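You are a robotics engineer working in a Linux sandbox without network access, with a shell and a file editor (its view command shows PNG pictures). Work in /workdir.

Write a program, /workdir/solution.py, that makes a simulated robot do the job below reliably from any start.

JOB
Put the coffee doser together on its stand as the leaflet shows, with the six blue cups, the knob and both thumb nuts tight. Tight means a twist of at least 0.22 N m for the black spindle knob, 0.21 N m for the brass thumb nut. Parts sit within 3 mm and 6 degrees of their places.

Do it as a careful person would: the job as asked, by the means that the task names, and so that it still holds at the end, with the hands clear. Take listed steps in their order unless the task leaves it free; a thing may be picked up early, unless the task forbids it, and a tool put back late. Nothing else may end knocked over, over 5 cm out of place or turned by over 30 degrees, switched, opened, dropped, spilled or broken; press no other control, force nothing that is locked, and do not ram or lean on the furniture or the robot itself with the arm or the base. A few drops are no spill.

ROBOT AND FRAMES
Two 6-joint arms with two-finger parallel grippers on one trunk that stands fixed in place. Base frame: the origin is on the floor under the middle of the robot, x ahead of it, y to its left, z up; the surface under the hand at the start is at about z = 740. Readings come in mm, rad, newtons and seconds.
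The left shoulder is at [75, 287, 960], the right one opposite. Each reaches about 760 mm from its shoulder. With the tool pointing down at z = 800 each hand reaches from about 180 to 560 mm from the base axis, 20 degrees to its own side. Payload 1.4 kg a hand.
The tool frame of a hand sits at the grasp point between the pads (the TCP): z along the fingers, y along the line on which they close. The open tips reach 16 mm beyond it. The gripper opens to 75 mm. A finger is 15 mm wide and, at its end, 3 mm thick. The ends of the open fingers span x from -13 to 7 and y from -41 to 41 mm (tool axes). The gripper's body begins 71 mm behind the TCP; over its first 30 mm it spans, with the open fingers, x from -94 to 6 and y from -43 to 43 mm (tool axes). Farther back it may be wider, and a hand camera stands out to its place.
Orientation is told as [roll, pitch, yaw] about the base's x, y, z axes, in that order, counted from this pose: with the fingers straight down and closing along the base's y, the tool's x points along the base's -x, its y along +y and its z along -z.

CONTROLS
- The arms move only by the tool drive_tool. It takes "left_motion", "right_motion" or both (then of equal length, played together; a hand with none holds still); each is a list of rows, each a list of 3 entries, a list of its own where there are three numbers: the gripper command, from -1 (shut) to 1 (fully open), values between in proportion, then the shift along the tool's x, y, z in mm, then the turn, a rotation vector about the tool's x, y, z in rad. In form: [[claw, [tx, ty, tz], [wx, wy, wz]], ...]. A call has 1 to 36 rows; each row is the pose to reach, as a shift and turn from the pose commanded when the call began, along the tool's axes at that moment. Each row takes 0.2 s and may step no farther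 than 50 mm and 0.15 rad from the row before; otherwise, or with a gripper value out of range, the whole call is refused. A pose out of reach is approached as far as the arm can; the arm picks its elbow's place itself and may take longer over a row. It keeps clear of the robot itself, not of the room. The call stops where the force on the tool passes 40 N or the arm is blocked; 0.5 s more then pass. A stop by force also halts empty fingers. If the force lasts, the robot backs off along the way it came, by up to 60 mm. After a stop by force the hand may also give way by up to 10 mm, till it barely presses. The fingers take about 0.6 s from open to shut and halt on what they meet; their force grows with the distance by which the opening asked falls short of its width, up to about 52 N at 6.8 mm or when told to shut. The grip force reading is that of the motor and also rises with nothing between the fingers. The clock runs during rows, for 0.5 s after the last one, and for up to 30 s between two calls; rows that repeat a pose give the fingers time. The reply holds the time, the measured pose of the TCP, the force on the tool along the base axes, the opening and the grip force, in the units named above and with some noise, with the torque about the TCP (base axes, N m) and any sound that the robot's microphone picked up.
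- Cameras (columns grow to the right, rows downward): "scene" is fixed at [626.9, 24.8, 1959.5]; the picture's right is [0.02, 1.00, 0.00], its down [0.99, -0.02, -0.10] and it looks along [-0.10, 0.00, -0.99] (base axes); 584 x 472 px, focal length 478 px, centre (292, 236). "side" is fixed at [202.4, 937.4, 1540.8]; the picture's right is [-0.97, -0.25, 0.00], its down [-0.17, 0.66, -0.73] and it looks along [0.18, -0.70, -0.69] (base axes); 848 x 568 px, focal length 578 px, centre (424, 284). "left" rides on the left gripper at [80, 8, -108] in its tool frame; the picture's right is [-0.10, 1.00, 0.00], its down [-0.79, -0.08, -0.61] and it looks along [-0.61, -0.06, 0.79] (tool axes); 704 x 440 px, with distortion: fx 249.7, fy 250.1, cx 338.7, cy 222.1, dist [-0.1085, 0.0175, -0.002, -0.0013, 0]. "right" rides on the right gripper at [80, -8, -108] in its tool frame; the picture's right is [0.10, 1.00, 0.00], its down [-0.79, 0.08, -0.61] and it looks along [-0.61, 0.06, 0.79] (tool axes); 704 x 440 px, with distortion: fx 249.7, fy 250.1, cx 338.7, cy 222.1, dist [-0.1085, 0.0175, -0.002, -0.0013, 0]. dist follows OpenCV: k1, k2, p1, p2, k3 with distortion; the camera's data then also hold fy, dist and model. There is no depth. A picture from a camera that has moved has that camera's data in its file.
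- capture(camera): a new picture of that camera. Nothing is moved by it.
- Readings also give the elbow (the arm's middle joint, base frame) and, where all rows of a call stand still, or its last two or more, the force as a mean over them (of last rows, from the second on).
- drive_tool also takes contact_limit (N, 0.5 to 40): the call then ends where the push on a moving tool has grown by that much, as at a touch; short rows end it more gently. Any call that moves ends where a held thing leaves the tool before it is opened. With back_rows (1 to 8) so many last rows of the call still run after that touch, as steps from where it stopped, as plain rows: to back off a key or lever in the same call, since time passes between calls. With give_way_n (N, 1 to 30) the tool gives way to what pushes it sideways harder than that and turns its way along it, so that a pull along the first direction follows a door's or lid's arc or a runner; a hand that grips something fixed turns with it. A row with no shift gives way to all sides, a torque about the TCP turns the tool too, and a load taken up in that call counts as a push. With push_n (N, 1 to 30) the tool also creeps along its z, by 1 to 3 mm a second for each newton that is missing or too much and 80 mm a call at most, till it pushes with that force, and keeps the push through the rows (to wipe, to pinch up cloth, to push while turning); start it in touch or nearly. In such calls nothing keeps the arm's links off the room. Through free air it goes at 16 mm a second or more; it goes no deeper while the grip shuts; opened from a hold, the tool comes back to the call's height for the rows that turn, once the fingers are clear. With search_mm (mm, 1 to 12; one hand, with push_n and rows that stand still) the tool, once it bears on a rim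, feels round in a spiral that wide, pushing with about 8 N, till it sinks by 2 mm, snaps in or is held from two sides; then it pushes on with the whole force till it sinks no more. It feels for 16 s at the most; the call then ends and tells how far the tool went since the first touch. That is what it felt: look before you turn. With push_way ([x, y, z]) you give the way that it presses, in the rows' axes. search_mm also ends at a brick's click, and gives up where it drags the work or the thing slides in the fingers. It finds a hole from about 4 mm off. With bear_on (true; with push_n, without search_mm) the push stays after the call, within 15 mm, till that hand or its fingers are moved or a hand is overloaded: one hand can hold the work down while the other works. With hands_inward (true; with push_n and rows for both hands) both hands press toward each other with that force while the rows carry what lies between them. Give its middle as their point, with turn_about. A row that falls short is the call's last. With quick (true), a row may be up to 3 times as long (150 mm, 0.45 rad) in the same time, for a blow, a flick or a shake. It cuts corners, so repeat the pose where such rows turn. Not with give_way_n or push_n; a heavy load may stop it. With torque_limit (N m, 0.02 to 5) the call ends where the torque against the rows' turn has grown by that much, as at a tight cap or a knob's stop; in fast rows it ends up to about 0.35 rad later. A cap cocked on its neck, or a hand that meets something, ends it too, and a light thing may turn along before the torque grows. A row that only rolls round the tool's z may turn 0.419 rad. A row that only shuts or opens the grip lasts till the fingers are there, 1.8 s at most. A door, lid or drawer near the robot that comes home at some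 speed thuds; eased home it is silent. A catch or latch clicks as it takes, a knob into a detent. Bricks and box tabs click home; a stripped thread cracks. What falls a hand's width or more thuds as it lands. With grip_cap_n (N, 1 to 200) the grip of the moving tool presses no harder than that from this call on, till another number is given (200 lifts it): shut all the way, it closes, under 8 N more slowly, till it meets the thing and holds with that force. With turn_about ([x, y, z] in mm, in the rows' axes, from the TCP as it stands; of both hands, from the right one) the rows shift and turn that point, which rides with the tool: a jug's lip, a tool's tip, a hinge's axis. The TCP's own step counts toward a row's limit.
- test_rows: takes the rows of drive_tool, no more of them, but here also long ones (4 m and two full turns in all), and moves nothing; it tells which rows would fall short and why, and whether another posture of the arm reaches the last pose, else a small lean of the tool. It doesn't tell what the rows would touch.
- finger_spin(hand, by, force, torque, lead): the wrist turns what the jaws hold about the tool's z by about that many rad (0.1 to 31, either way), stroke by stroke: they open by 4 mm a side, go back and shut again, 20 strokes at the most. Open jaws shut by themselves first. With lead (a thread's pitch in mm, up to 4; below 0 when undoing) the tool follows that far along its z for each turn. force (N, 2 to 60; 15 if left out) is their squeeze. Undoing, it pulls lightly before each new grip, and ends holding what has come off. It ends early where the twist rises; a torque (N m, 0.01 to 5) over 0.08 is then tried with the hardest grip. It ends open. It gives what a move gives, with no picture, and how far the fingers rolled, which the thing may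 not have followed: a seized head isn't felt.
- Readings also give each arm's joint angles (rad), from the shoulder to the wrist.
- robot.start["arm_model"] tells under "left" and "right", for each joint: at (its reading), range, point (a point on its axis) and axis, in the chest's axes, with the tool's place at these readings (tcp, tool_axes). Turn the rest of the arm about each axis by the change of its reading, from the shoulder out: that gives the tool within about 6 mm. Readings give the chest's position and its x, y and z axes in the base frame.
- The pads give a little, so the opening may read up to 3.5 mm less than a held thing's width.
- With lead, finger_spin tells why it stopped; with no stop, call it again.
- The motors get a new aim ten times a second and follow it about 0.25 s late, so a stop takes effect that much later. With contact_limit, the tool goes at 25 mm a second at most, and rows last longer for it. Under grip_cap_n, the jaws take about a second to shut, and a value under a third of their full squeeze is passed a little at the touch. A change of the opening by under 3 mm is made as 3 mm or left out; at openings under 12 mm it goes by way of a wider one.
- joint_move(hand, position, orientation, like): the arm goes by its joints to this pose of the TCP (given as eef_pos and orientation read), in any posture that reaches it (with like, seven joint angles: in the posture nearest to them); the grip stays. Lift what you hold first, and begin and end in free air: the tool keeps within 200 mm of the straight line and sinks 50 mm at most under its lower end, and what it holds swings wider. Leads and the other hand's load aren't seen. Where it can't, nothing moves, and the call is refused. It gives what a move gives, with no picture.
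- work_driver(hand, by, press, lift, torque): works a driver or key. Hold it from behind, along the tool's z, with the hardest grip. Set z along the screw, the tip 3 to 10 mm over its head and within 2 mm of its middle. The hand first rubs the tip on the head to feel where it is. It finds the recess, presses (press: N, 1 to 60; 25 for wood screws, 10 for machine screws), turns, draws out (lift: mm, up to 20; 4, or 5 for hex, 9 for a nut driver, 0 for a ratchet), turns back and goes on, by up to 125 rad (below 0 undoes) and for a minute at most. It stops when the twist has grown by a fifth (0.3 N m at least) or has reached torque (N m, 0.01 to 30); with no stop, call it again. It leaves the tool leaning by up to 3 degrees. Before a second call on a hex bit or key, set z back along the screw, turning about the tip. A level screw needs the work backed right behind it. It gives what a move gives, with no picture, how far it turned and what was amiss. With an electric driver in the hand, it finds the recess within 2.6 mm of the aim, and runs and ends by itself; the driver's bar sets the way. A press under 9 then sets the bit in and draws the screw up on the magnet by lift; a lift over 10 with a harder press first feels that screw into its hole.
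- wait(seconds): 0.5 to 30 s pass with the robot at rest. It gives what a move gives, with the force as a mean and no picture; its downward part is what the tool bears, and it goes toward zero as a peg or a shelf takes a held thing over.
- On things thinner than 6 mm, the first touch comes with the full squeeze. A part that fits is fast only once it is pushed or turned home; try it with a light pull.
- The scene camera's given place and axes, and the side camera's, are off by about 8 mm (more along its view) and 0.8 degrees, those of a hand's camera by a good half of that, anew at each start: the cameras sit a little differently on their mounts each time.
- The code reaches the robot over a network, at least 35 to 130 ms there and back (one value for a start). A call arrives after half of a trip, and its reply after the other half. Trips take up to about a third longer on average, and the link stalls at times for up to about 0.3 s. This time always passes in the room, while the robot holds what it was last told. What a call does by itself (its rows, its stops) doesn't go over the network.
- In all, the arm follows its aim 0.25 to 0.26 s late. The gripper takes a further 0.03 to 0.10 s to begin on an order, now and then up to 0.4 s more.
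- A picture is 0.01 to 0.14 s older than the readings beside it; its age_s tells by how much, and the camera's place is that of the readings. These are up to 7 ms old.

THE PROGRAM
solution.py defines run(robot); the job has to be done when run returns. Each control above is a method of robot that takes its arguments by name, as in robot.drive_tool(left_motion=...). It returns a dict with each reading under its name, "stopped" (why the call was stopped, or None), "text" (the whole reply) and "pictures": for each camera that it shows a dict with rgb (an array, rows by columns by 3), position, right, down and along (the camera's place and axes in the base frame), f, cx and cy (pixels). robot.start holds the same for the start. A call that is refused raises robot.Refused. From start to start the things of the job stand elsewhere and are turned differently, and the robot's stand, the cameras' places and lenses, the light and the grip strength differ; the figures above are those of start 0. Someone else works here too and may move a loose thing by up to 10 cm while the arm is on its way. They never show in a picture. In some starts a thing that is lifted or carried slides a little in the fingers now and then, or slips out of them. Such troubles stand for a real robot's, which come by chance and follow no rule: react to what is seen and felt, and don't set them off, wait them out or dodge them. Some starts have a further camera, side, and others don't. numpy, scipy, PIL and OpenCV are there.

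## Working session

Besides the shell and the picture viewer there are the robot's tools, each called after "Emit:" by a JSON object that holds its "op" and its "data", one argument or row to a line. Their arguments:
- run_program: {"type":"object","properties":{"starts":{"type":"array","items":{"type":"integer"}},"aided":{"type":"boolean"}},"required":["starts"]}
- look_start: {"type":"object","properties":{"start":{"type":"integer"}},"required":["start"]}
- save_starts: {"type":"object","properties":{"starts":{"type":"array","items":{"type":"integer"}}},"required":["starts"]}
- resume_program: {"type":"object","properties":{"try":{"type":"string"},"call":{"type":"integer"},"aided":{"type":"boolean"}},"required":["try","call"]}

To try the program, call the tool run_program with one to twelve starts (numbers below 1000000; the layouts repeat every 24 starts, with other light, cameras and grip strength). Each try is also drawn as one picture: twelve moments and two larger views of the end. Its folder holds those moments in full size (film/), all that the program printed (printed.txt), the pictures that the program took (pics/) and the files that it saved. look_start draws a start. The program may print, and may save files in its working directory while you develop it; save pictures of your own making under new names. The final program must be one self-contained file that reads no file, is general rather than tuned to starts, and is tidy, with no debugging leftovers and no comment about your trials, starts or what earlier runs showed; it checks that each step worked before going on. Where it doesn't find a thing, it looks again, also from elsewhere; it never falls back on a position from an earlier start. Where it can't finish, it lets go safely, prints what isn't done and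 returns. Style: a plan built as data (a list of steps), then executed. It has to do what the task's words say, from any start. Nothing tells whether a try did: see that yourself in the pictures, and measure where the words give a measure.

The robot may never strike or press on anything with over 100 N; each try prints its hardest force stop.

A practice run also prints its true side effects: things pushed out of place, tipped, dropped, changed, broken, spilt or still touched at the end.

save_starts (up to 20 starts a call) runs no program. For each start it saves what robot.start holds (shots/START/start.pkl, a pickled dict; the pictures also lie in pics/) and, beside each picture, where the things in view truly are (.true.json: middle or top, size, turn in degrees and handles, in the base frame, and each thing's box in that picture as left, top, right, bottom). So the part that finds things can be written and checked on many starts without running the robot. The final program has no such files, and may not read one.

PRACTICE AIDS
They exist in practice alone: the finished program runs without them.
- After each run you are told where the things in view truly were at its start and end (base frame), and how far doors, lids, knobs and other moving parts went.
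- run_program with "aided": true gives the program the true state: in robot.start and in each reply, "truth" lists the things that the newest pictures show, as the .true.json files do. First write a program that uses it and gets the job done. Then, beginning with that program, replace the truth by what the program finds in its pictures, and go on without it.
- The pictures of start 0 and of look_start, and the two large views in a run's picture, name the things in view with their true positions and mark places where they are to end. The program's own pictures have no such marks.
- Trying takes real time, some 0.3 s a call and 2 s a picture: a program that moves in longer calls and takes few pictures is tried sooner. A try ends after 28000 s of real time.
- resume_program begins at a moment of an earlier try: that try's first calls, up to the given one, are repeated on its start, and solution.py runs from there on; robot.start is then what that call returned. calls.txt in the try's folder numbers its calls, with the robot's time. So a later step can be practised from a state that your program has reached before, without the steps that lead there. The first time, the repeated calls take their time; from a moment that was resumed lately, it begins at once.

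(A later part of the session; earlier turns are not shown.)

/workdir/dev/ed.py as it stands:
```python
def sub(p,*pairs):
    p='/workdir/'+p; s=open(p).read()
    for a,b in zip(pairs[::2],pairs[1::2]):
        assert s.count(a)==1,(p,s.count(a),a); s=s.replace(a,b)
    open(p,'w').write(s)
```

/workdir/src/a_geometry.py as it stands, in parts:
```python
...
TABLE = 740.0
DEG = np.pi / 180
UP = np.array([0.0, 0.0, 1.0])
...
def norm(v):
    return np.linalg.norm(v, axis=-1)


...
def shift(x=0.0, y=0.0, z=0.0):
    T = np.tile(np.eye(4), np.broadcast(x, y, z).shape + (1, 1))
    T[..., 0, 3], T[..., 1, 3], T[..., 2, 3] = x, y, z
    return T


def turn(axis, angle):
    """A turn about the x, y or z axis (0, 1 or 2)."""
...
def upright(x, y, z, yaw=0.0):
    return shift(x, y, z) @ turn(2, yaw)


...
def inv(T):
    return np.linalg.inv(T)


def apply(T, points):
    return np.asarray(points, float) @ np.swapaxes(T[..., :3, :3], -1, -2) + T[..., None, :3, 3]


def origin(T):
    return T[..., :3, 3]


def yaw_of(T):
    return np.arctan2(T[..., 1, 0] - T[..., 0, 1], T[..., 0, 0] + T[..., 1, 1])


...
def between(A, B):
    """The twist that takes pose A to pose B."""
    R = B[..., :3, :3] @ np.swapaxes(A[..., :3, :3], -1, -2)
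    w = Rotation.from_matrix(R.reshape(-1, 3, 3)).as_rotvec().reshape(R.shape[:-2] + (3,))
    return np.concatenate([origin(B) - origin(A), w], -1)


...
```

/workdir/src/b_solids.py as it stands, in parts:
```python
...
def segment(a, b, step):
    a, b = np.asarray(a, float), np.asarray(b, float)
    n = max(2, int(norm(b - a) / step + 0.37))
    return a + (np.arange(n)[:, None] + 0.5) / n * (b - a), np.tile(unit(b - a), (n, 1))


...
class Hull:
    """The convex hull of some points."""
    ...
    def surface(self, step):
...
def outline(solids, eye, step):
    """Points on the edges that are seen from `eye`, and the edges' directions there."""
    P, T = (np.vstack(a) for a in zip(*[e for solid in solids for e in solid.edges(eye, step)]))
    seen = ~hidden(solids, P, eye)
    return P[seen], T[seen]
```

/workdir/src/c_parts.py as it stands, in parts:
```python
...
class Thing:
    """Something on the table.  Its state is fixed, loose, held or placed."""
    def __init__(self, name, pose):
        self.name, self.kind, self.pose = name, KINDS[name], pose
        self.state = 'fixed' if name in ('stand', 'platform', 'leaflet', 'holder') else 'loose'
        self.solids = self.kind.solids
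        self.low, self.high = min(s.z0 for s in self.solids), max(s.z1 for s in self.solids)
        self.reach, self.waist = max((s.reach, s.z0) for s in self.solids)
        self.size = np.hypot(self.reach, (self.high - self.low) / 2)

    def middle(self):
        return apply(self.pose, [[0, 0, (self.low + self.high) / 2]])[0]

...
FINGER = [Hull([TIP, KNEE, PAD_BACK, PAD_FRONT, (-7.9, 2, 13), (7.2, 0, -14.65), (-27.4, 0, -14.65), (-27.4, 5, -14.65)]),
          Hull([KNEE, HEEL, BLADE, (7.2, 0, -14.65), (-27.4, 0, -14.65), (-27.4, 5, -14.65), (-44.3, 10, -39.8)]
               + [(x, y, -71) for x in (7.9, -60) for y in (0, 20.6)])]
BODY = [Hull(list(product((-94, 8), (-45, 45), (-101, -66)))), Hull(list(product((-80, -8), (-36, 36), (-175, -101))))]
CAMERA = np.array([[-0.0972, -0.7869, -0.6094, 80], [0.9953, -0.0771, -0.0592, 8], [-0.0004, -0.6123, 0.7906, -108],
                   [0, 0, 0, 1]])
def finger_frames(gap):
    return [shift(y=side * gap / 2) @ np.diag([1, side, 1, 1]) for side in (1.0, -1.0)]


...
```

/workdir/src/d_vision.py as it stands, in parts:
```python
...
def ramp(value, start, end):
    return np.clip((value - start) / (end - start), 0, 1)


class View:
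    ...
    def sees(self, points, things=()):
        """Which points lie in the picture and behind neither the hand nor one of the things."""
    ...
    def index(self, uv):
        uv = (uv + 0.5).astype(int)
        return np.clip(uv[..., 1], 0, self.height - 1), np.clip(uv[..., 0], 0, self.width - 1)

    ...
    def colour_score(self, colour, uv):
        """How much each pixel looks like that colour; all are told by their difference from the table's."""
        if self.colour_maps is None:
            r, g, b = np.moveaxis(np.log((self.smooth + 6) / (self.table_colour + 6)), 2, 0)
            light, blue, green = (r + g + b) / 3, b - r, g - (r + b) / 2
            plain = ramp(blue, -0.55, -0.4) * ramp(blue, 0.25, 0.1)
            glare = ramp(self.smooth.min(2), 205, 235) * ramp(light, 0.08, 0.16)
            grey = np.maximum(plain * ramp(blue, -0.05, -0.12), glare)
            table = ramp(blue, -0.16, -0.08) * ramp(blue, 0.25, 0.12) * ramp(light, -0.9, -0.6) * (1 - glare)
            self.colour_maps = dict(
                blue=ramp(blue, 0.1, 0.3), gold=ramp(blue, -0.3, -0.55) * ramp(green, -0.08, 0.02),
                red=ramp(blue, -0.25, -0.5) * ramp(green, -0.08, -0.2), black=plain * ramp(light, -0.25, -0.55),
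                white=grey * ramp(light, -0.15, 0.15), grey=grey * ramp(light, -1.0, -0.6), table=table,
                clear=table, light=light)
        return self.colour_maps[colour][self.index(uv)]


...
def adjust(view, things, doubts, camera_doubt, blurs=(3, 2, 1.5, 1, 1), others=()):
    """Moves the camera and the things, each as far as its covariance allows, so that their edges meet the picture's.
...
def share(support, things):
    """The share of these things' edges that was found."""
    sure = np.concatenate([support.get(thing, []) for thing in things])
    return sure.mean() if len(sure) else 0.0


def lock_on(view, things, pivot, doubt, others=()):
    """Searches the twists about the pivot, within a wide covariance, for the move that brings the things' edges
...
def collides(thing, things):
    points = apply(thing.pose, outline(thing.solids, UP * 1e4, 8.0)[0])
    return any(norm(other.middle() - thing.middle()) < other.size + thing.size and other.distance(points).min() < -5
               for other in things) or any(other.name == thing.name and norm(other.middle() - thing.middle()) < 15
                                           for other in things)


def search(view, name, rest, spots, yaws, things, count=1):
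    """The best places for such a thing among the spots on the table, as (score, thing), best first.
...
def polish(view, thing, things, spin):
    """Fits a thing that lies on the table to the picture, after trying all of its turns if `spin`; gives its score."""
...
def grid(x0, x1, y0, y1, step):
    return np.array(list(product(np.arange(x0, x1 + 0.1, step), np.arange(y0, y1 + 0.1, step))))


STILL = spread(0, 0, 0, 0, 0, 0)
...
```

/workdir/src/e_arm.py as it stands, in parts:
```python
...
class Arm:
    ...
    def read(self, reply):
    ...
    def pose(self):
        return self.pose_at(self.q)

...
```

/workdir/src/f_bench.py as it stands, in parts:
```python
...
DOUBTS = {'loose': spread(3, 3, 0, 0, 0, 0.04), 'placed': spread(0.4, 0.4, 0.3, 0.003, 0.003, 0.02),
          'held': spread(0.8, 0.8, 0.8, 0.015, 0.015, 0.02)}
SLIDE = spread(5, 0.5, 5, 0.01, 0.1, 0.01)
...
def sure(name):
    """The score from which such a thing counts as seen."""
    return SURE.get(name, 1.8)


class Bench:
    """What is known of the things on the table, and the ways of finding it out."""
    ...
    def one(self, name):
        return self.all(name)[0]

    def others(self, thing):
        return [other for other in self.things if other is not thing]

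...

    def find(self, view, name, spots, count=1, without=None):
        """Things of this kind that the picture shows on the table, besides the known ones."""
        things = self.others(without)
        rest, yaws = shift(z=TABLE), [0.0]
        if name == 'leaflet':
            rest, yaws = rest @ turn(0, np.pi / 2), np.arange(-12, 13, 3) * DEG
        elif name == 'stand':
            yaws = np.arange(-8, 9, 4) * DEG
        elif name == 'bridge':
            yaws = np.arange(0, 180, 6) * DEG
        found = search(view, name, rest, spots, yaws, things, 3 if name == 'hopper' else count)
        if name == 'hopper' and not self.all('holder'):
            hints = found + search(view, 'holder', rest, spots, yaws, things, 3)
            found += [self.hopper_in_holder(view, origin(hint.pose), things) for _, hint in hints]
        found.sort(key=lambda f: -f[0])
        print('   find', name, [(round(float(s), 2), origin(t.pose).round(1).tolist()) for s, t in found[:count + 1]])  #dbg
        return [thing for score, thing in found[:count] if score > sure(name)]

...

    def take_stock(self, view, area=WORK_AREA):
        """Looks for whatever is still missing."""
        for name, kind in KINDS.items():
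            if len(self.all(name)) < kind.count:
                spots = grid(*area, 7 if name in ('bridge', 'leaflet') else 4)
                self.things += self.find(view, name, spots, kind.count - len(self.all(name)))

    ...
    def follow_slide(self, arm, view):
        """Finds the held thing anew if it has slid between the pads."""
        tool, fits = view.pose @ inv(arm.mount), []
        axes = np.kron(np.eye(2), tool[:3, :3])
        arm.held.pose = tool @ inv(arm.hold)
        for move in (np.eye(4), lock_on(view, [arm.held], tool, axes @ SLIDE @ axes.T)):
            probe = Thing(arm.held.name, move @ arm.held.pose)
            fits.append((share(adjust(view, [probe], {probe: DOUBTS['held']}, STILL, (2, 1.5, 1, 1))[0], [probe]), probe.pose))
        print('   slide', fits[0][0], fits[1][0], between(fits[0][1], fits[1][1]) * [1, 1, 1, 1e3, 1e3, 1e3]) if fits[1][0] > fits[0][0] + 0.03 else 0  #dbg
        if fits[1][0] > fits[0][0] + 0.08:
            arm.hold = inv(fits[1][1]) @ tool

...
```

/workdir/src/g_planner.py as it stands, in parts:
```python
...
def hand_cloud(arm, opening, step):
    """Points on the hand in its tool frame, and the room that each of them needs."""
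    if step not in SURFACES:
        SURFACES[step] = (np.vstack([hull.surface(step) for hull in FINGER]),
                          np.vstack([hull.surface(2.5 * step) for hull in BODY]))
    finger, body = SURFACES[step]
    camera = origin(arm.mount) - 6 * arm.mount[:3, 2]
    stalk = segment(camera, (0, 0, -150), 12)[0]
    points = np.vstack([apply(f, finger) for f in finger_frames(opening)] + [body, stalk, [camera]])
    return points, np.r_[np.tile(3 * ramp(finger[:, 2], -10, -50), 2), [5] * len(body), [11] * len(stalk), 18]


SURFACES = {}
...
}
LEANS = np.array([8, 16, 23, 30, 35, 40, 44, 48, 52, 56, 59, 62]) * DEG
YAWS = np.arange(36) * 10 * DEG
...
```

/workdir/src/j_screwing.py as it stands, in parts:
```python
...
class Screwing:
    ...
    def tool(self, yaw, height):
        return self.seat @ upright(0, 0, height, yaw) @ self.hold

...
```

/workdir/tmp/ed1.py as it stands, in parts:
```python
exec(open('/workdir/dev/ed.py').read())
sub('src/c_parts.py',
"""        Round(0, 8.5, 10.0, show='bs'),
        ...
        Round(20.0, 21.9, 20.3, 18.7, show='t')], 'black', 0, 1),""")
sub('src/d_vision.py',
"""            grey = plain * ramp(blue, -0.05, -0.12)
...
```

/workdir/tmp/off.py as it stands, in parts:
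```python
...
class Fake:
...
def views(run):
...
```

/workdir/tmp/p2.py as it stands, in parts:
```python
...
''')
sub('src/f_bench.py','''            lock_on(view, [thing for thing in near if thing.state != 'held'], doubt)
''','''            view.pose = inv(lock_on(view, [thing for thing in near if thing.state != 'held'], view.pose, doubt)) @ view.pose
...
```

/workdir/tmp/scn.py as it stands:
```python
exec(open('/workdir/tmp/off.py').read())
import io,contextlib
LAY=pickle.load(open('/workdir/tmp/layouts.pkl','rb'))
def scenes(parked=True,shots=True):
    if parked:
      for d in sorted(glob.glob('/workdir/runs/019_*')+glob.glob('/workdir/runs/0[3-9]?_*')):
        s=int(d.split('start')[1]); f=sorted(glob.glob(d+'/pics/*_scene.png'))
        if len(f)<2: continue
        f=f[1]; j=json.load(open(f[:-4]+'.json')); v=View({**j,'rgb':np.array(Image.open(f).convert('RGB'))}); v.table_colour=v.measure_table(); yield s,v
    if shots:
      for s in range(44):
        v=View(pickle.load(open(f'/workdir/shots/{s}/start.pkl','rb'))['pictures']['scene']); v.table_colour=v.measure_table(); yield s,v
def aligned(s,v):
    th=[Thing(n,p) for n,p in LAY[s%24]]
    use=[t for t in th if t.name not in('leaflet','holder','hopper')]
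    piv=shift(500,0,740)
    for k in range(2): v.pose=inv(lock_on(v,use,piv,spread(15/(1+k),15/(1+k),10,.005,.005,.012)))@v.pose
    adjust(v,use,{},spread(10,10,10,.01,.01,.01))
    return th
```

```bash
cd /workdir; cat runs/027_start0/printed.txt | cut -c1-150 | head -120
```

```text
** stroke left cost 7.2 lean 30 [ 60. -70.] t 0
   look#574 l d [-0.1  0.1 -0.4] [ 0.2 -1.4  1.8] sta0.54 dis0.71 bri0.66 cup0.74 cup0.72 cup0.62 kno0.34 nut0.66 spa0.73
   height 0.0 seen [-0.  -0.  -0.3] [ 1.1  0.8  0.5 -6.5 -2.3  0. ]
--- lean 44 ff 0 deeper 0
   look#578 l d [-0.7 -0.2  0.1] [1.1 0.3 2.5] sta0.62 pla0.75 dis0.68 rot0.64 bri0.63 cup0.59 cup0.68 cup0.76 cup0.74 kno0.68 nut0.67 spa0.84
   height 0.0 seen [0.1 0.1 0. ] [ 0.3  2.   1.   1.4 -6.  -0. ]
start truth [162.0, 119.0] hand -56.7 Mz 0.03 lag [-12.  27. -38.  45. -42. -63.] gap 39.8 mis [0.3 2.  0.9]
   look#581 l d [-0.8  0.1  0.3] [-2.1  3.  -0.6] sta0.72 dis0.64 bri0.71 cup0.66 cup0.76 kno0.49 nut0.67 spa0.84 pla0.80
   height 0.0 seen [ 0.   0.  -0.1] [ 0.4  1.7 -1.1 -1.6  4.   0. ]
shut truth [162.0] hand 0.6 Mz 0.12 lag [  1. -20.  22. -20. -38. -48.] gap 26.5 mis [ 1.8  0.9 -1.9]
   truth [161.0] hand -0.6 Mz 0.23 lag [-16. -23.  19. -17. -54. -57.] gap 26.5 mis [ 1.8  1.2 -1.6]
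   truth [159.0] hand -3.3 Mz 0.16 lag [-15. -23.  20. -16. -53. -62.] gap 26.5 mis [ 2.   1.1 -1.8]
   truth [156.0] hand -5.9 Mz 0.25 lag [-17. -24.  22. -19. -60. -70.] gap 26.5 mis [ 2.1  0.8 -1.8]
   truth [154.0] hand -8.8 Mz 0.33 lag [-17. -22.  16. -10. -59. -72.] gap 26.5 mis [ 2.1  0.6 -1.9]
   truth [151.0] hand -11.5 Mz 0.32 lag [-18. -20.  11.  -3. -62. -77.] gap 26.5 mis [ 2.2  0.7 -1.8]
   truth [150.0] hand -14.2 Mz 0.42 lag [-18. -20.  15.   1. -64. -83.] gap 26.5 mis [ 2.   0.6 -1.7]
   truth [150.0] hand -17.3 Mz 0.35 lag [-18. -18.  10.   4. -61. -82.] gap 26.9 mis [ 1.7  0.4 -1.6]
   truth [149.0, 119.0] hand -20.7 Mz 0.37 lag [-17. -14.  -0.  23. -56. -76.] gap 26.9 mis [ 1.1  0.3 -2. ]
   truth [149.0, 119.0] hand -24.0 Mz 0.23 lag [-16. -14. -15.  23. -52. -70.] gap 26.9 mis [ 1.5  0.4 -1.7]
   truth [149.0, 119.0] hand -27.1 Mz 0.25 lag [-17. -13. -16.  26. -55. -68.] gap 26.5 mis [ 1.8  0.1 -1.6]
   truth [149.0, 119.0] hand -30.2 Mz 0.23 lag [-18. -11. -20.  31. -55. -67.] gap 26.5 mis [ 1.6 -0.2 -1.2]
   truth [149.0, 119.0] hand -33.0 Mz 0.29 lag [-18.  13. -24.  40. -56. -71.] gap 26.1 mis [ 2.3 -0.2 -1.8]
   truth [149.0, 119.0] hand -35.7 Mz 0.28 lag [-18.  14. -21.  38. -57. -77.] gap 26.1 mis [ 2.6 -0.4 -1.7]
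   truth [148.0, 119.0] hand -38.3 Mz 0.41 lag [-20.  15. -25.  45. -63. -85.] gap 26.1 mis [ 2.9 -0.4 -1.9]
   truth [147.0, 119.0] hand -41.0 Mz 0.49 lag [-20.  16. -27.  50. -64. -93.] gap 26.1 mis [ 3.2 -0.7 -1.8]
   truth [145.0, 119.0] hand -43.8 Mz 0.46 lag [-21.  16. -24.  45. -65. -96.] gap 26.1 mis [ 3.  -0.7 -1.6]
   truth [144.0, 119.0] hand -46.8 Mz 0.43 lag [-20.  21. -36.  58. -63. -99.] gap 26.5 mis [ 2.5 -0.6 -1.8]
   truth [144.0, 119.0] hand -50.1 Mz 0.4 lag [-18.  19. -28.  44. -57. -94.] gap 26.5 mis [ 2.  -0.6 -2. ]
   truth [144.0, 119.0] hand -53.1 Mz 0.39 lag [-18.  26. -43.  62. -57. -96.] gap 26.9 mis [ 1.6 -0.4 -1.9]
   truth [144.0, 119.0] hand -56.6 Mz 0.28 lag [-15.  25. -40.  56. -47. -87.] gap 26.9 mis [ 1.3 -0.1 -1.7]
open truth [144.0, 119.0] hand -55.8 Mz -0.06 lag [-10.  16. -11.  15. -24. -39.] gap 39.8 mis [ 2.3 -0.  -2. ]
--- lean 44 ff 1 deeper 0
   look#632 l d [-0.7 -0.2 -0. ] [-0.7  0.6  2.9] sta0.66 pla0.76 dis0.69 rot0.66 bri0.65 cup0.61 cup0.69 cup0.79 cup0.75 kno0.63 nut0.67 spa0.84
   height 0.0 seen [ 0.   0.  -0.1] [  0.6   1.8  -2.2  -1.5 -12.8  -0. ]
start truth [144.0, 119.0] hand -57.8 Mz 0.08 lag [-11.  26. -42.  54. -39. -55.] gap 39.8 mis [ 0.6  1.8 -2.2]
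loosened truth [179.0] hand -18.5 Mz -0.09 lag [ -7.  -2. -13.  26. -27. -31.] gap 26.9 mis [ 0.8 -2.  -1.8]
   look#637 l d [-0.5  0.   0.1] [-2.8  3.1 -1.3] sta0.73 pla0.83 dis0.65 bri0.71 cup0.67 cup0.77 kno0.52 nut0.67 spa0.85 rot0.84
   height 0.0 seen [ 0.   0.1 -0.1] [-1.2  1.1 -2.1  1.8 12.   0. ]
shut truth [179.0] hand 0.7 Mz -0.06 lag [ -7.   3.  11. -12. -14. -54.] gap 26.5 mis [ 0.7 -1.4 -0.8]
   truth [178.0] hand -1.9 Mz 0.08 lag [-13. -25.  31. -29. -47. -48.] gap 26.5 mis [ 1.4  0.6 -1. ]
   truth [174.0] hand -5.7 Mz 0.11 lag [-10. -22.  23. -18. -59. -61.] gap 26.5 mis [ 1.2 -0.9 -0.9]
   truth [172.0] hand -9.0 Mz 0.1 lag [-11. -21.  21. -15. -63. -65.] gap 26.5 mis [ 1.3 -2.2 -0.9]
   truth [170.0] hand -12.0 Mz 0.14 lag [-11. -20.  18. -10. -64. -65.] gap 26.1 mis [ 1.3 -1.9 -0.9]
   truth [167.0] hand -14.9 Mz 0.19 lag [-10. -20.  17.  -7. -64. -65.] gap 26.1 mis [ 1.6 -1.1 -0.9]
   truth [164.0] hand -17.8 Mz 0.19 lag [-12. -17.  10.   1. -68. -67.] gap 26.1 mis [ 1.5 -1.5 -0.8]
   truth [162.0, 119.0] hand -21.1 Mz 0.2 lag [ -8. -18.  13.  13. -59. -63.] gap 26.1 mis [ 1.5 -1.  -1. ]
   truth [160.0, 119.0] hand -23.4 Mz 0.26 lag [-11. -18.  13.  13. -68. -74.] gap 26.1 mis [ 1.6 -1.5 -0.8]
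   truth [157.0, 119.0] hand -26.5 Mz 0.27 lag [-11. -17.   5.  19. -70. -72.] gap 26.1 mis [ 1.9 -1.2 -0.8]
   truth [155.0, 119.0] hand -29.0 Mz 0.35 lag [-12. -16.  -8.  22. -75. -79.] gap 26.1 mis [ 2.1 -1.1 -0.6]
   truth [152.0, 119.0] hand -31.9 Mz 0.37 lag [-12. -13. -12.  27. -76. -81.] gap 26.1 mis [ 2.  -1.  -0.5]
   truth [152.0, 119.0] hand -35.1 Mz 0.34 lag [-12.   8. -17.  36. -73. -78.] gap 26.1 mis [ 2.2 -1.3 -0.8]
   truth [150.0, 119.0] hand -37.8 Mz 0.41 lag [-11.  17. -27.  49. -73. -85.] gap 26.1 mis [ 2.  -0.9 -0.7]
   truth [148.0, 119.0] hand -40.4 Mz 0.41 lag [-13.  13. -15.  33. -80. -90.] gap 26.1 mis [ 2.2 -1.  -0.9]
   truth [146.0, 119.0] hand -43.2 Mz 0.45 lag [-12.  16. -23.  44. -77. -96.] gap 26.1 mis [ 2.  -1.  -0.7]
   truth [145.0, 119.0] hand -46.0 Mz 0.44 lag [ -13.   18.  -26.   47.  -78. -101.] gap 26.5 mis [ 1.9 -1.3 -0.7]
   truth [145.0, 119.0] hand -49.2 Mz 0.57 lag [-10.  18. -25.  46. -72. -98.] gap 26.5 mis [ 2.  -0.9 -0.7]
   truth [145.0, 119.0] hand -52.6 Mz 0.33 lag [-11.  19. -27.  44. -68. -92.] gap 26.9 mis [ 1.3 -1.2 -0.8]
   truth [145.0, 119.0] hand -56.1 Mz 0.38 lag [ -6.  20. -33.  52. -54. -85.] gap 26.9 mis [ 1.1 -0.8 -1. ]
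   truth [145.0, 119.0] hand -58.8 Mz 0.23 lag [ -8.  26. -42.  61. -60. -90.] gap 26.9 mis [ 0.9 -0.8 -0.7]
open truth [145.0, 119.0] hand -58.5 Mz -0.04 lag [ -9.  16. -13.  17. -29. -41.] gap 39.8 mis [ 0.8 -0.4 -1. ]
--- lean 30 ff 1 deeper 0
   look#688 l d [-0.6  0.   0.2] [-0.2 -2.6  1.6] sta0.65 pla0.77 dis0.71 rot0.69 bri0.63 cup0.68 cup0.70 cup0.75 cup0.76 kno0.62 nut0.67 spa0.83
   height 0.0 seen [-0.   0.1 -0. ] [ -0.9   0.2  -2.1  -6.7 -10.7  -0. ]
start truth [145.0] hand -58.6 Mz 0.03 lag [  5.  26. -39.  41. -16. -59.] gap 39.8 mis [-0.9  0.2 -2.1]
loosened truth [176.0, 119.0] hand -19.4 Mz -0.11 lag [  3.  -5.  -5.  16. -15. -25.] gap 26.5 mis [ 1.5  0.7 -1.8]
   look#693 l d [-0.3 -0.1  0.3] [-1.3  1.2 -0.8] sta0.69 pla0.80 dis0.64 rot0.84 bri0.72 cup0.63 cup0.81 cup0.60 kno0.31 nut0.66 spa0.83
   height 0.0 seen [-0.  -0.1 -0.1] [-1.   0.3 -2.1 -0.7 10.   0. ]
shut truth [176.0, 119.0] hand 0.3 Mz -0.05 lag [  4. -19.  22.   1. -19. -52.] gap 26.5 mis [ 0.   0.3 -1.6]
   truth [174.0, 119.0] hand -2.1 Mz 0.08 lag [-11. -21.  21. -21. -40. -58.] gap 26.5 mis [ 0.2  0.2 -1.8]
   truth [170.0, 119.0] hand -6.5 Mz 0.18 lag [ -7. -22.  23. -22. -47. -73.] gap 26.5 mis [ 0.1 -1.5 -1.8]
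   truth [167.0, 119.0] hand -9.7 Mz 0.15 lag [ -7. -17.  12. -12. -46. -68.] gap 26.5 mis [-0.2 -1.2 -1.8]
   truth [167.0, 119.0] hand -12.9 Mz 0.14 lag [ -5. -22.  22. -18. -43. -65.] gap 26.5 mis [ 0.7 -1.  -1.7]
   truth [166.0, 119.0] hand -15.6 Mz 0.19 lag [ -7. -16.   9.  -3. -48. -71.] gap 26.1 mis [ 0.9 -1.5 -1.9]
   truth [164.0, 119.0] hand -18.1 Mz 0.23 lag [ -8. -18.  13.   0. -51. -79.] gap 26.1 mis [ 0.9 -1.6 -2. ]
   truth [161.0, 119.0] hand -21.5 Mz 0.19 lag [ -7. -16.   8.   6. -48. -71.] gap 26.1 mis [ 1.2 -1.1 -1.9]
   truth [159.0, 119.0] hand -24.3 Mz 0.25 lag [ -5. -17.   4.  13. -46. -74.] gap 26.1 mis [ 1.3 -0.5 -1.8]
   truth [157.0, 119.0] hand -26.8 Mz 0.33 lag [ -8. -17.  -1.  13. -52. -84.] gap 26.1 mis [ 1.3 -1.4 -1.8]
   truth [154.0, 119.0] hand -29.8 Mz 0.31 lag [ -6. -16.  -7.  15. -50. -83.] gap 26.1 mis [ 1.5 -0.8 -1.9]
   truth [153.0, 119.0] hand -32.4 Mz 0.32 lag [ -8. -15. -10.  20. -54. -91.] gap 26.1 mis [ 1.9 -1.4 -1.7]
   truth [151.0, 119.0] hand -35.2 Mz 0.42 lag [ -8. -13. -15.  25. -57. -95.] gap 26.1 mis [ 1.8 -1.1 -1.7]
   truth [149.0, 119.0] hand -37.7 Mz 0.46 lag [  -7.   12.  -22.   34.  -57. -103.] gap 26.1 mis [ 2.1 -1.  -2.3]
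   truth [147.0, 119.0] hand -40.6 Mz 0.55 lag [  -8.   13.  -17.   30.  -57. -105.] gap 26.1 mis [ 2.1 -1.5 -2.3]
   truth [146.0, 119.0] hand -43.3 Mz 0.49 lag [  -7.   17.  -25.   40.  -56. -112.] gap 26.1 mis [ 2.2 -1.4 -2.3]
   truth [145.0, 119.0] hand -46.4 Mz 0.61 lag [  -7.   19.  -29.   44.  -55. -109.] gap 26.5 mis [ 2.3 -1.2 -2.3]
   truth [144.0, 119.0] hand -49.8 Mz 0.51 lag [  -7.   19.  -29.   42.  -53. -104.] gap 26.5 mis [ 1.8 -1.4 -2.4]
   truth [144.0, 119.0] hand -52.9 Mz 0.41 lag [  -6.   20.  -31.   39.  -48. -101.] gap 26.9 mis [ 1.1 -1.2 -2.4]
   truth [144.0, 119.0] hand -56.2 Mz 0.35 lag [ -6.  23. -37.  45. -46. -96.] gap 26.9 mis [ 0.9 -1.4 -2.6]
   truth [144.0] hand -59.7 Mz 0.27 lag [ -5.  24. -37.  42. -42. -87.] gap 26.9 mis [ 0.5 -1.3 -2.4]
open truth [144.0] hand -59.4 Mz -0.02 lag [ -8.  14.  -6.   7. -34. -45.] gap 39.8 mis [ 1.2 -0.2 -2.5]
--- lean 52 ff 1 deeper 0
   look#744 l d [-0.5 -0.3 -0.6] [0.5 2.1 0.9] sta0.63 pla0.77 dis0.65 rot0.63 bri0.69 cup0.61 cup0.66 cup0.67 cup0.77 cup0.74 kno0.72 nut0.70 spa0.83
   height 0.0 seen [ 0.  -0.  -0.3] [ -0.6   0.   -1.8   2.9 -11.2  -0. ]
start truth [144.0, 119.0] hand -59.0 Mz 0.0 lag [-13.  -3. -17.  28. -47. -44.] gap 39.8 mis [-0.6  0.  -1.8]
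loosened truth [162.0, 119.0] hand -20.5 Mz -0.19 lag [ -7.  -9.  -4.  27. -24. -11.] gap 26.1 mis [ 3.7 -2.3 -0.9]
   look#749 l d [-0.5  1.   0.4] [1.8 5.8 6.8] sta0.75 pla0.85 dis0.55 rot0.51 bri0.75 cup0.67 cup0.52 kno0.65 nut0.69 spa0.85
   height 0.0 seen [ 0.1 -0.2 -0.2] [-0.5 -1.  -1.8 14.1 20.4  0. ]
shut truth [162.0] hand 0.9 Mz 0.01 lag [ -9. -19.  26. -17. -43. -38.] gap 26.5 mis [-0.5 -0.2 -1.6]
   truth [159.0] hand -1.6 Mz 0.2 lag [-19. -22.  20. -23. -70. -60.] gap 26.5 mis [-0.1  1.9 -1.6]
   truth [155.0] hand -5.9 Mz 0.28 lag [-12. -19.  14. -16. -80. -70.] gap 26.5 mis [-0.4  0.1 -1.9]
   truth [153.0] hand -8.2 Mz 0.34 lag [-15. -20.  12. -11. -92. -79.] gap 26.5 mis [-0.2  0.4 -2. ]
   truth [150.0] hand -11.3 Mz 0.35 lag [-17. -20.  12. -10. -91. -80.] gap 26.5 mis [-0.  -0.7 -2.1]
   truth [150.0] hand -13.9 Mz 0.37 lag [-15. -20.  11.  -4. -92. -87.] gap 26.9 mis [ 0.6  0.1 -1.7]
   truth [150.0] hand -17.7 Mz 0.3 lag [-13. -19.   6.   5. -82. -76.] gap 26.9 mis [ 1.1 -0.4 -1.4]
   truth [149.0, 119.0] hand -20.9 Mz 0.33 lag [-14. -20.  11.  16. -82. -73.] gap 26.9 mis [ 1.5 -1.  -1.4]
   truth [149.0, 119.0] hand -23.9 Mz 0.28 lag [-14. -19.   6.  22. -82. -74.] gap 26.9 mis [ 1.2 -1.2 -1.4]
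   truth [149.0, 119.0] hand -27.3 Mz 0.18 lag [-13. -20.  -8.  22. -78. -66.] gap 26.5 mis [ 1.7 -0.9 -1.2]
   truth [149.0, 119.0] hand -30.3 Mz 0.23 lag [-14. -18. -11.  27. -78. -64.] gap 26.5 mis [ 1.7 -1.  -1. ]
   truth [149.0, 119.0] hand -32.7 Mz 0.27 lag [-15. -16. -16.  34. -88. -71.] gap 26.1 mis [ 1.8 -0.4 -0.7]
   truth [149.0, 119.0] hand -35.8 Mz 0.26 lag [-15.  -8. -23.  45. -87. -70.] gap 26.1 mis [ 1.6 -0.3 -0.9]
   truth [149.0, 119.0] hand -38.3 Mz 0.36 lag [-13.  12. -23.  43. -86. -83.] gap 26.5 mis [ 1.5 -0.1 -1.1]
   truth [148.0, 119.0] hand -40.7 Mz 0.37 lag [-14.  14. -26.  44. -89. -94.] gap 26.5 mis [ 0.9 -0.1 -1. ]
   truth [146.0, 119.0] hand -43.6 Mz 0.49 lag [-14.  14. -27.  46. -89. -98.] gap 26.5 mis [ 1.  -0.1 -1.2]
   truth [145.0, 119.0] hand -46.4 Mz 0.43 lag [ -13.   17.  -35.   56.  -90. -101.] gap 26.5 mis [ 0.6  0.3 -1.4]
   truth [145.0, 119.0] hand -49.8 Mz 0.38 lag [-11.  18. -34.  51. -81. -98.] gap 26.9 mis [ 0.1  0.2 -1.2]
   truth [144.0, 119.0] hand -53.1 Mz 0.26 lag [-10.  18. -37.  58. -77. -93.] gap 26.9 mis [ 0.3  0.  -1.4]
   truth [144.0, 119.0] hand -56.2 Mz 0.25 lag [-11.  21. -45.  70. -75. -90.] gap 26.9 mis [ 0.6 -0.3 -1.1]
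   truth [144.0, 119.0] hand -59.4 Mz 0.23 lag [-11.  22. -49.  79. -71. -89.] gap 26.9 mis [ 0.9 -0.9 -1.2]
open truth [144.0, 119.0] hand -59.2 Mz 0.05 lag [-12.  16. -27.  41. -40. -55.] gap 39.8 mis [ 1.  -0.4 -2.2]
--- lean 44 ff 1 deeper 3
   look#800 l d [-0.7  0.1 -0.2] [-0.6 -1.1  0.6] sta0.64 pla0.78 dis0.68 rot0.63 bri0.63 cup0.59 cup0.73 cup0.41 cup0.75 cup0.74 kno0.66 nut0.67 spa0
```

```bash
cd /workdir; cat tmp/p5.py tmp/c3.py tmp/c2.py tmp/off.py; cat dev/lib.py | head -60
```

```text
# dry planning of all layouts
exec(open('/workdir/tmp/scn.py').read())
err=float(sys.argv[1]); which=eval(sys.argv[2])
class V:
    def pixels(s,P): return P
    def colour_score(s,c,P): return 1.0*(P[...,0]>s.edge)*(P[...,1]<600)
for s in which:
    b=Bench(Fake(s)); b.robot.t=0; b.things=[Thing('platform',np.eye(4))]+[Thing(n,p) for n,p in LAY[s]]
    S=b.one('stand').pose; v=V(); v.edge=S[0,3]-273
    for a in b.arms:
        a.pose_at=(lambda a:lambda q:twisted(chain(a.side,q)[0],np.r_[0,0,0,turn(2,-a.side*0.4)[:3,:3]@[0,err,0]]))(a)
    out=[]
    def clear_view(b): return v
    def hunt(b,n): raise Trouble('none')
    def pick(b,g):
        g.arm.held=g.thing; out.append('%s:%s%.0f/%.0f%s'%(g.thing.name[:3],g.arm.hand[0],g.cost,np.degrees(np.arccos(-g.hold[2,2])),'~%.0f,%.0f'%(tilt_of(g.goal)/DEG,norm(origin(g.hold)[:2])) if g.thing.name=='bridge' else ''))
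    def set_down(b,arm,pl): arm.held.pose=pl; arm.held=None; out[-1]+='>(%.0f,%.0f)'%tuple(origin(pl)[:2])
    t0=time.time()
    for st in PLAN:
        goal=S@st.place
        try:
          with contextlib.redirect_stdout(io.StringIO()):
            if st.action is put_on:
                g=fetch(b,st.part,goal,st.mouth); g.thing.pose=goal; g.thing.state='placed'; g.arm.held=None; last=g.thing
            else:
                last.pose=goal; k=best_stroke(b,last,goal); out.append('[%s%.0f/%.0f]'%(k[0].hand[0],(k[2]-k[3])/DEG,np.degrees(np.arccos(-k[1][2,2]))))
        except Trouble as e:
            out.append('!!'+st.part+' '+str(e)[:8]); l=b.all(st.part,'loose')
            last=l[0] if l else Thing(st.part,goal); last.pose=goal; last.state='placed'
    print(s,'%.0fs'%(time.time()-t0),' '.join(out),flush=True)
exec(open('/workdir/tmp/c2.py').read())
for s in eval(sys.argv[1]):
    v,th,free=shot(s); b=Bench(Fake(s)); b.things=[Thing('platform',np.eye(4))]; t0=time.time()
    if 'stand' not in [t.name for t in free]: b.things+=[t for t in th if t.name=='stand']
    with contextlib.redirect_stdout(io.StringIO()) as o: b.take_stock(v)
    d=lambda a,c:norm(origin(a.pose)[:2]-origin(c.pose)[:2])
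    miss=[t.name for t in free if not any(d(t,f)<(30 if t.name=='leaflet' else 8) and abs(wrap(yaw_of(t.pose)-yaw_of(f.pose),t.kind.period or 1e-9))<.15 for f in b.all(t.name))]
    false=[(f.name,origin(f.pose)[:2].round().tolist()) for f in b.things[1:] if not any(t.name==f.name and d(t,f)<30 for t in th)]
    hop=[l for l in o.getvalue().split('\n') if 'hopper' in l][0][14:]
    if miss or false: print(s,'L%d'%(s%24),'%.0fs'%(time.time()-t0),'miss',miss,'false',false,hop if 'hopper' in str(miss+false) else '',flush=True)
print('done')
exec(open('/workdir/tmp/scn.py').read())
POSES=pickle.load(open('/workdir/tmp/sceneposes.pkl','rb'))
def shot(s):
    f=Fake(s); v=View(f.start['pictures']['scene']); v.table_colour=v.measure_table(); v.pose=POSES[s]
    mask=np.zeros((v.height,v.width),np.uint8)
    for h in SIDE:
        a=Arm(f,h); T,P,_=chain(a.side,a.q)
        pts=[(p,22) for p in apply(T,hand_cloud(a,75,8.)[0])]+[(P[k]+(P[k+1]-P[k])*u,65) for k in range(4) for u in np.linspace(0,1,8)]
        for p,r in pts: cv2.circle(mask,tuple(int(x) for x in v.pixels(p[None])[0]),int(r*v.focus[0]/norm(p-origin(v.pose))),1,-1)
    th=[Thing(n,p) for n,p in LAY[s%24]]
    free=[t for t in th if (lambda uv:v.inside(uv).mean()>.7 and mask[v.index(uv)].mean()<0.02)(v.pixels(apply(t.pose,outline(t.solids,UP*1e4,8)[0])))]
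    return v,th,free
if __name__=='__main__' and sys.argv[0].endswith('c2.py'):
  R={}
  for s in POSES:
    v,th,free=shot(s)
    for t in free:
        sc=polish(v,t,[o for o in th if o is not t],False)
        e,d,inner,outer=template(v,t); uv=v.pixels(inner); c=v.colour_score(t.kind.colour,uv).mean()
        r,g,b=np.median(np.log((v.smooth[v.index(uv)]+6)/(v.table_colour+6)),0)
        R.setdefault(t.name,[]).append((sc,s,c,(r+g+b)/3,b-r,g-(r+b)/2,np.median(v.smooth[v.index(uv)]),v.colour_score('table',v.pixels(outer)).mean()))
  for n,r in R.items():
    r.sort(); a=np.array(r); print(n,len(r),'score pct',np.percentile(a[:,0],[0,5,50]),'light',np.percentile(a[:,3],[0,5,95,100]),'blue',np.percentile(a[:,4],[0,5,95,100]),'green',np.percentile(a[:,5],[0,5,95,100]))
    for x in r[:4]: print('      %.2f s%d col %.2f light %.2f blue %.2f green %.2f val %.0f tab %.2f'%x)
exec(open('/workdir/dev/lib.py').read())
exec(open('/workdir/dev/debug.py').read())
np.set_printoptions(precision=2,suppress=True,linewidth=190)
class Fake:
    def __init__(s,start=0): s.start=pickle.load(open(f'/workdir/shots/{start}/start.pkl','rb')); s.n=0
def load(run,tag):
    b=Bench(Fake()); DEBUG.load(b,pickle.load(open(glob.glob('/workdir/runs/%s*/state_%s.pkl'%(run,tag))[0],'rb'))); return b
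from PIL import Image
def views(run):
    d=glob.glob('/workdir/runs/%s*'%run)[0]
    looks=pickle.load(open(d+'/looks.pkl','rb'))
    files={}
    for f in sorted(glob.glob(d+'/pics/*.json')):
        if 'true' in f: continue
        j=json.load(open(f)); files[tuple(np.round(j['position'],1))]=f[:-5]+'.png'
    for L in looks:
        f=files.get(tuple(np.round(L['pic']['position'],1)))
        if not f: continue
        v=View({**L['pic'],'rgb':np.array(Image.open(f).convert('RGB'))}); v.pose=L['pose']; v.mount=L['mount']; v.gap=L['gap']
        th=[]
        for n,p,s in L['things']:
            if n=='spindle': continue
            t=Thing(n,p);t.state=s;th.append(t)
        v.table_colour=v.measure_table(th); v.n=L['n']; v.L=L
        yield v,th
def rigid(A,B):
    a,b=A.mean(0),B.mean(0); H=(A-a).T@(B-b); t=np.arctan2(H[0,1]-H[1,0],H[0,0]+H[1,1]); R=turn(2,t)[:2,:2]; return lambda P:(P-a)@R.T+b
def compare(things,s):
    T=truth(s); pairs=[]
    for n,c,yaw in T:
        t=min([t for t in things if t.name==n],key=lambda t:norm(origin(t.pose)[:2]-c[:2])); pairs.append((n,c,yaw,t))
    f=rigid(np.array([origin(p[3].pose)[:2] for p in pairs]),np.array([p[1][:2] for p in pairs]))
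    return [(n,norm(f(origin(t.pose)[:2])-c[:2]),wrap(yaw_of(t.pose)-(yaw+90*(n!='bridge'))*DEG,t.kind.period)/DEG if t.kind.period else 0) for n,c,yaw,t in pairs]
import glob,sys,pickle,json,time
sys.path.insert(0,'/workdir/dev')
for _f in sorted(glob.glob('/workdir/src/*.py')): exec(compile(open(_f).read(),_f,'exec'))
from mont import mont
np.set_printoptions(precision=2,suppress=True,linewidth=190)
NAMES={'white wear plate':'plate','cup rotor':'rotor','blue dosing cup':'cup','gold top disc':'disc','black spacer':'spacer','hopper bridge':'bridge','clear hopper':'hopper','hopper lid':'lid','black spindle knob':'knob','brass thumb nut':'nut'}
def truth(s):
    seen={}
    for f in glob.glob(f'/workdir/shots/{s%24}/pics/*.true.json'):
        for t in json.load(open(f))['things']: seen[(t['name'],tuple(t['centre']))]=t
    return [(NAMES[n],np.array(c),t['yaw']) for (n,c),t in seen.items()]
def draw(view,things,scale=1.5,crop=None,label=False,gamma=0.7):
    im=(255*(view.rgb/255.)**gamma).astype(np.uint8)
    im=cv2.resize(im,None,fx=scale,fy=scale,interpolation=cv2.INTER_CUBIC)
    for t in things:
        P,_=visible_edges(view,t,things)
        if not len(P): continue
        uv=np.round((view.pixels(apply(t.pose,P))+.5)*scale-.5).astype(int)
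        col=(255,0,255) if t.state=='held' else (255,255,0)
        for u,v in uv: im[v:v+(2 if scale>=2.5 else 1),u:u+2]=col
        if label: cv2.putText(im,t.name,tuple(int(a) for a in uv.max(0)),0,.4,(255,0,0))
    if crop: im=im[int(crop[1]*scale):int(crop[3]*scale),int(crop[0]*scale):int(crop[2]*scale)]
    return np.ascontiguousarray(im)
```

```bash
cd /workdir; cp -r src /workdir/tmp/src_ctx6; python3 - <<'EOF'
exec(open('/workdir/dev/ed.py').read())
sub('src/d_vision.py',"""                clear=table, light=light)""","""                clear=table * ramp(light, -0.55, -0.4), light=light)""")
sub('src/c_parts.py',"""        self.solids = self.kind.solids
""","""        self.solids, self.score = self.kind.solids, None
""","""CAMERA = np""","""CAMERA_CASE = Hull(list(product((-12, 12), (-12, 12), (-26, -1))))
CAMERA = np""")
s=open('src/f_bench.py').read()
a=s.index("    def find(self, view"); b=s.index("    def take_stock")
s=s[:a]+'''    def guess(self, view, name, spots, count=1, without=None):
        """The likeliest places on the table for such a thing, besides the known ones, as (score, thing), best first."""
        things, rest, yaws = self.others(without), shift(z=TABLE), [0.0]
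        if name == 'leaflet':
            rest, yaws = rest @ turn(0, np.pi / 2), np.arange(-12, 13, 3) * DEG
        elif name == 'stand':
            yaws = np.arange(-8, 9, 4) * DEG
        elif name == 'bridge':
            yaws = np.arange(0, 180, 6) * DEG
        if name != 'hopper':
            return search(view, name, rest, spots, yaws, things, count)
        things = [thing for thing in things if thing.name != 'holder']
        found = search(view, name, rest, spots, yaws, things, 3)
        hints = found + search(view, 'holder', rest, spots, yaws, things, 3)
        found += [self.hopper_in_holder(view, origin(hint.pose), things) for _, hint in hints]
        found.sort(key=lambda f: -f[0])
        return [f for i, f in enumerate(found) if not collides(f[1], things + [better for _, better in found[:i]])][:count]

    def hopper_in_holder(self, view, place, things):
        """The hopper and the holder under it show only dimly, so they are scored together."""
        hopper = Thing('hopper', shift(*place[:2], TABLE + 6))
        score = polish(view, hopper, things, False)
        holder = Thing('holder', upright(*origin(hopper.pose)[:2], TABLE, yaw_of(self.one('stand').pose)))
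        return score + min(polish(view, holder, things, False), 1.4) - 0.8, hopper

    def find(self, view, name, spots, count=1, without=None):
        found = self.guess(view, name, spots, count, without)
        print('   find', name, [(round(float(s), 2), origin(t.pose).round(1).tolist()) for s, t in found])  #dbg
        return [thing for score, thing in found if score > sure(name)]

'''+s[b:]
open('src/f_bench.py','w').write(s)
sub('src/f_bench.py','''        tool, fits = view.pose @ inv(arm.mount), []
        axes = np.kron(np.eye(2), tool[:3, :3])
        arm.held.pose = tool @ inv(arm.hold)
        for move in (np.eye(4), lock_on(view, [arm.held], tool, axes @ SLIDE @ axes.T)):
            probe = Thing(arm.held.name, move @ arm.held.pose)
            fits.append((share(adjust(view, [probe], {probe: DOUBTS['held']}, STILL, (2, 1.5, 1, 1))[0], [probe]), probe.pose))
''','''        tool, things, fits = view.pose @ inv(arm.mount), self.others(arm.held), []
        axes = np.kron(np.eye(2), tool[:3, :3])
        doubt = axes @ SLIDE @ axes.T
        arm.held.pose = tool @ inv(arm.hold)
        for move in (np.eye(4), lock_on(view, [arm.held], tool, doubt, things)):
            probe = Thing(arm.held.name, move @ arm.held.pose)
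            support = adjust(view, [probe], {probe: DOUBTS['held']}, STILL, (2, 1.5, 1, 1), things)[0]
            fits.append((share(support, [probe]), probe.pose))
        slide = between(tool, fits[1][1] @ inv(fits[0][1]) @ tool)
''','''        if fits[1][0] > fits[0][0] + 0.08:
''','''        if fits[1][0] > fits[0][0] + 0.06 + 0.02 * min(slide @ np.linalg.solve(doubt + DOUBTS['held'], slide), 10):
            print('   SLID')  #dbg
''')
sub('src/g_planner.py','''        SURFACES[step] = (np.vstack([hull.surface(step) for hull in FINGER]),
                          np.vstack([hull.surface(2.5 * step) for hull in BODY]))
    finger, body = SURFACES[step]
    camera = origin(arm.mount) - 6 * arm.mount[:3, 2]
    stalk = segment(camera, (0, 0, -150), 12)[0]
    points = np.vstack([apply(f, finger) for f in finger_frames(opening)] + [body, stalk, [camera]])
    return points, np.r_[np.tile(3 * ramp(finger[:, 2], -10, -50), 2), [5] * len(body), [11] * len(stalk), 18]
''','''        SURFACES[step] = (np.vstack([hull.surface(step) for hull in FINGER]),
                          np.vstack([hull.surface(2.5 * step) for hull in BODY]), CAMERA_CASE.surface(2 * step))
    finger, body, case = SURFACES[step]
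    stalk = segment(apply(arm.mount, [(0, 0, -14)])[0], (0, 0, -150), 10)[0]
    points = np.vstack([apply(f, finger) for f in finger_frames(opening)] + [body, stalk, apply(arm.mount, case)])
    return points, np.r_[np.tile(3 * ramp(finger[:, 2], -10, -50), 2), [5] * len(body), [8] * len(stalk), [3] * len(case)]
''','''LEANS = np.array([8, 16, 23, 30, 35, 40, 44, 48, 52, 56, 59, 62]) * DEG''','''LEANS = np.array([8, 16, 23, 30, 35, 40, 44, 47, 50, 53, 56, 58, 60, 62]) * DEG''')
EOF
cat > tmp/h1.py <<'EOF'
exec(open('/workdir/tmp/off.py').read())
import io,contextlib
for run in sys.argv[1:]:
    out=[]
    for v,th in views(run):
        hs=[t for t in th if t.name=='hopper' and t.state=='loose']
        if not hs: continue
        h=hs[0]
        if any(t.state=='held' for t in th): continue
        if v.sees(apply(h.pose,outline(h.solids,UP*1e4,8)[0]),[t for t in th if t is not h]).mean()<0.6: continue
        d=norm(h.middle()-origin(v.pose))
        b=Bench(Fake()); b.things=[t for t in th if t is not h]
        x,y,_=origin(h.pose)
        g=b.guess(v,'hopper',grid(x-150,x+150,y-150,y+150,4),3)
        out.append('%d d%.0f z%.0f: '%(v.n,d,h.pose[2,3]-TABLE)+' '.join('%.2f(%.0f,z%.0f)'%(s,norm(origin(t.pose)[:2]-[x,y]),t.pose[2,3]-TABLE) for s,t in g))
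    print(run,*out[:5],sep='\n   ',flush=True)
EOF
(python3 tmp/h1.py 019_start49 019_start50 019_start51 019_start54 019_start55 019_start56 023_start0 > tmp/o1.txt 2>&1 &) ; python3 tmp/h1.py 019_start60 019_start61 019_start62 019_start67 019_start70 021_start66 023_start1 2>&1 | tail -60; sleep 20; cat tmp/o1.txt
```

```text
019_start60
   9 d616 z-0: 2.77(142,z6) 0.83(51,z-0)
   25 d698 z-0: 2.72(146,z6) 0.81(61,z0) 0.53(194,z6)
   29 d539 z-0: 2.84(146,z6) 0.95(65,z0)
   31 d577 z-0: 2.67(144,z6)
   35 d564 z-0: 2.48(143,z6) 0.92(61,z-0)
019_start61
   7 d449 z0: 1.73(7,z6) 0.36(200,z6) -0.02(185,z6)
   9 d494 z0: 2.61(5,z6) -0.01(130,z6)
   25 d560 z0: 2.73(8,z6) 1.27(62,z6) 0.63(193,z6)
   27 d523 z0: 2.48(6,z6) 0.75(161,z6) 0.36(193,z6)
   29 d431 z0: 2.46(10,z6) 0.15(164,z6)
019_start62
   23 d569 z-0: 2.17(5,z-0) 0.70(212,z6) 0.41(181,z6)
   25 d656 z-0: 1.91(4,z0) 1.58(42,z0) 1.34(146,z0)
   27 d552 z-0: 1.73(5,z-0) 0.99(76,z0) 0.97(56,z-0)
019_start67
   7 d346 z0: 0.90(142,z-0) 0.75(88,z-0) 0.73(153,z-0)
   11 d255 z0: 0.76(84,z-0) 0.75(59,z0) 0.75(90,z0)
   13 d365 z0: 0.73(134,z6) 0.42(170,z-0) 0.39(113,z-0)
   17 d233 z0: 0.79(142,z0) 0.65(110,z0) 0.58(88,z0)
   25 d322 z0: 0.89(113,z-0) 0.86(128,z0) 0.77(70,z0)
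019_start70
   7 d555 z0: 0.68(107,z0) 0.63(127,z0) 0.50(60,z0)
   9 d354 z0: 0.52(97,z0) 0.42(95,z0) 0.41(146,z0)
   11 d428 z0: 0.46(152,z-0) 0.45(127,z6) 0.44(122,z0)
   17 d329 z0: 0.48(112,z-0) 0.40(98,z0) 0.39(118,z0)
   19 d398 z0: 0.79(101,z0) 0.76(77,z0) 0.75(46,z0)
Traceback (most recent call last):
  File "/workdir/tmp/h1.py", line 5, in <module>
    for v,th in views(run):
                ~~~~~^^^^^
  File "<string>", line 11, in views
FileNotFoundError: [Errno 2] No such file or directory: '/workdir/runs/021_start66/looks.pkl'
019_start49
   7 d442 z0: 0.77(41,z0) 0.77(110,z-0) 0.76(108,z0)
   11 d344 z0: 0.62(115,z6) 0.62(132,z6) 0.55(40,z-0)
   13 d458 z0: 0.94(83,z0) 0.54(111,z6) 0.42(110,z6)
   17 d251 z0: 0.72(122,z0) 0.65(79,z-0) 0.63(82,z-0)
   31 d297 z0: 0.67(166,z6) 0.66(43,z0) 0.51(184,z6)
019_start50
   7 d489 z0: 1.68(5,z-0) 0.95(31,z-0) 0.82(125,z6)
   9 d560 z0: 1.86(6,z-0) 1.34(26,z0) 1.09(22,z-0)
   25 d609 z0: 2.62(5,z-0) 1.08(135,z6) 1.06(59,z0)
   29 d487 z0: 2.15(4,z-0) 1.30(46,z-0) 0.87(127,z6)
   31 d538 z0: 2.13(2,z-0) 1.45(20,z0) 1.32(45,z-0)
019_start51
   7 d470 z-0: 1.64(3,z0) 1.18(24,z-0) 1.06(49,z0)
   9 d550 z-0: 2.16(3,z-0) 1.27(108,z6) 1.23(24,z0)
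   23 d567 z-0: 2.22(1,z-0) 0.06(152,z6)
   25 d636 z-0: 2.38(3,z0) 0.64(117,z6) 0.53(162,z6)
   29 d469 z-0: 2.13(2,z-0) 1.24(23,z0) 1.22(43,z-0)
019_start54
   7 d465 z0: 1.93(2,z-0) 1.30(27,z0) 0.91(57,z0)
   9 d556 z0: 2.24(4,z-0) 1.31(22,z0) 0.74(139,z6)
   11 d448 z-0: 1.68(4,z0) 1.17(37,z-0) 1.02(138,z6)
   23 d579 z-0: 2.53(3,z-0) 0.23(176,z6) -0.10(202,z6)
   25 d583 z-0: 2.31(3,z-0) 0.93(105,z-0) 0.79(145,z6)
019_start55
   9 d564 z-0: 2.24(2,z-0) 1.43(24,z-0) 1.41(136,z6)
   25 d665 z-0: 2.33(3,z-0) 1.88(13,z0) 1.17(72,z0)
   27 d643 z-0: 2.14(4,z0) 1.89(23,z-0) 1.75(19,z0)
   29 d502 z-0: 2.32(2,z-0) 1.05(138,z6) 0.44(123,z6)
   31 d547 z-0: 2.24(4,z-0) 1.38(23,z-0) 1.35(74,z-0)
019_start56
   23 d639 z-0: 0.66(140,z-0) 0.62(155,z0) 0.60(112,z-0)
   25 d739 z-0: 1.16(95,z-0) 1.06(116,z-0) 0.74(120,z-0)
   27 d654 z-0: 0.98(30,z0) 0.91(57,z0) 0.85(76,z0)
```

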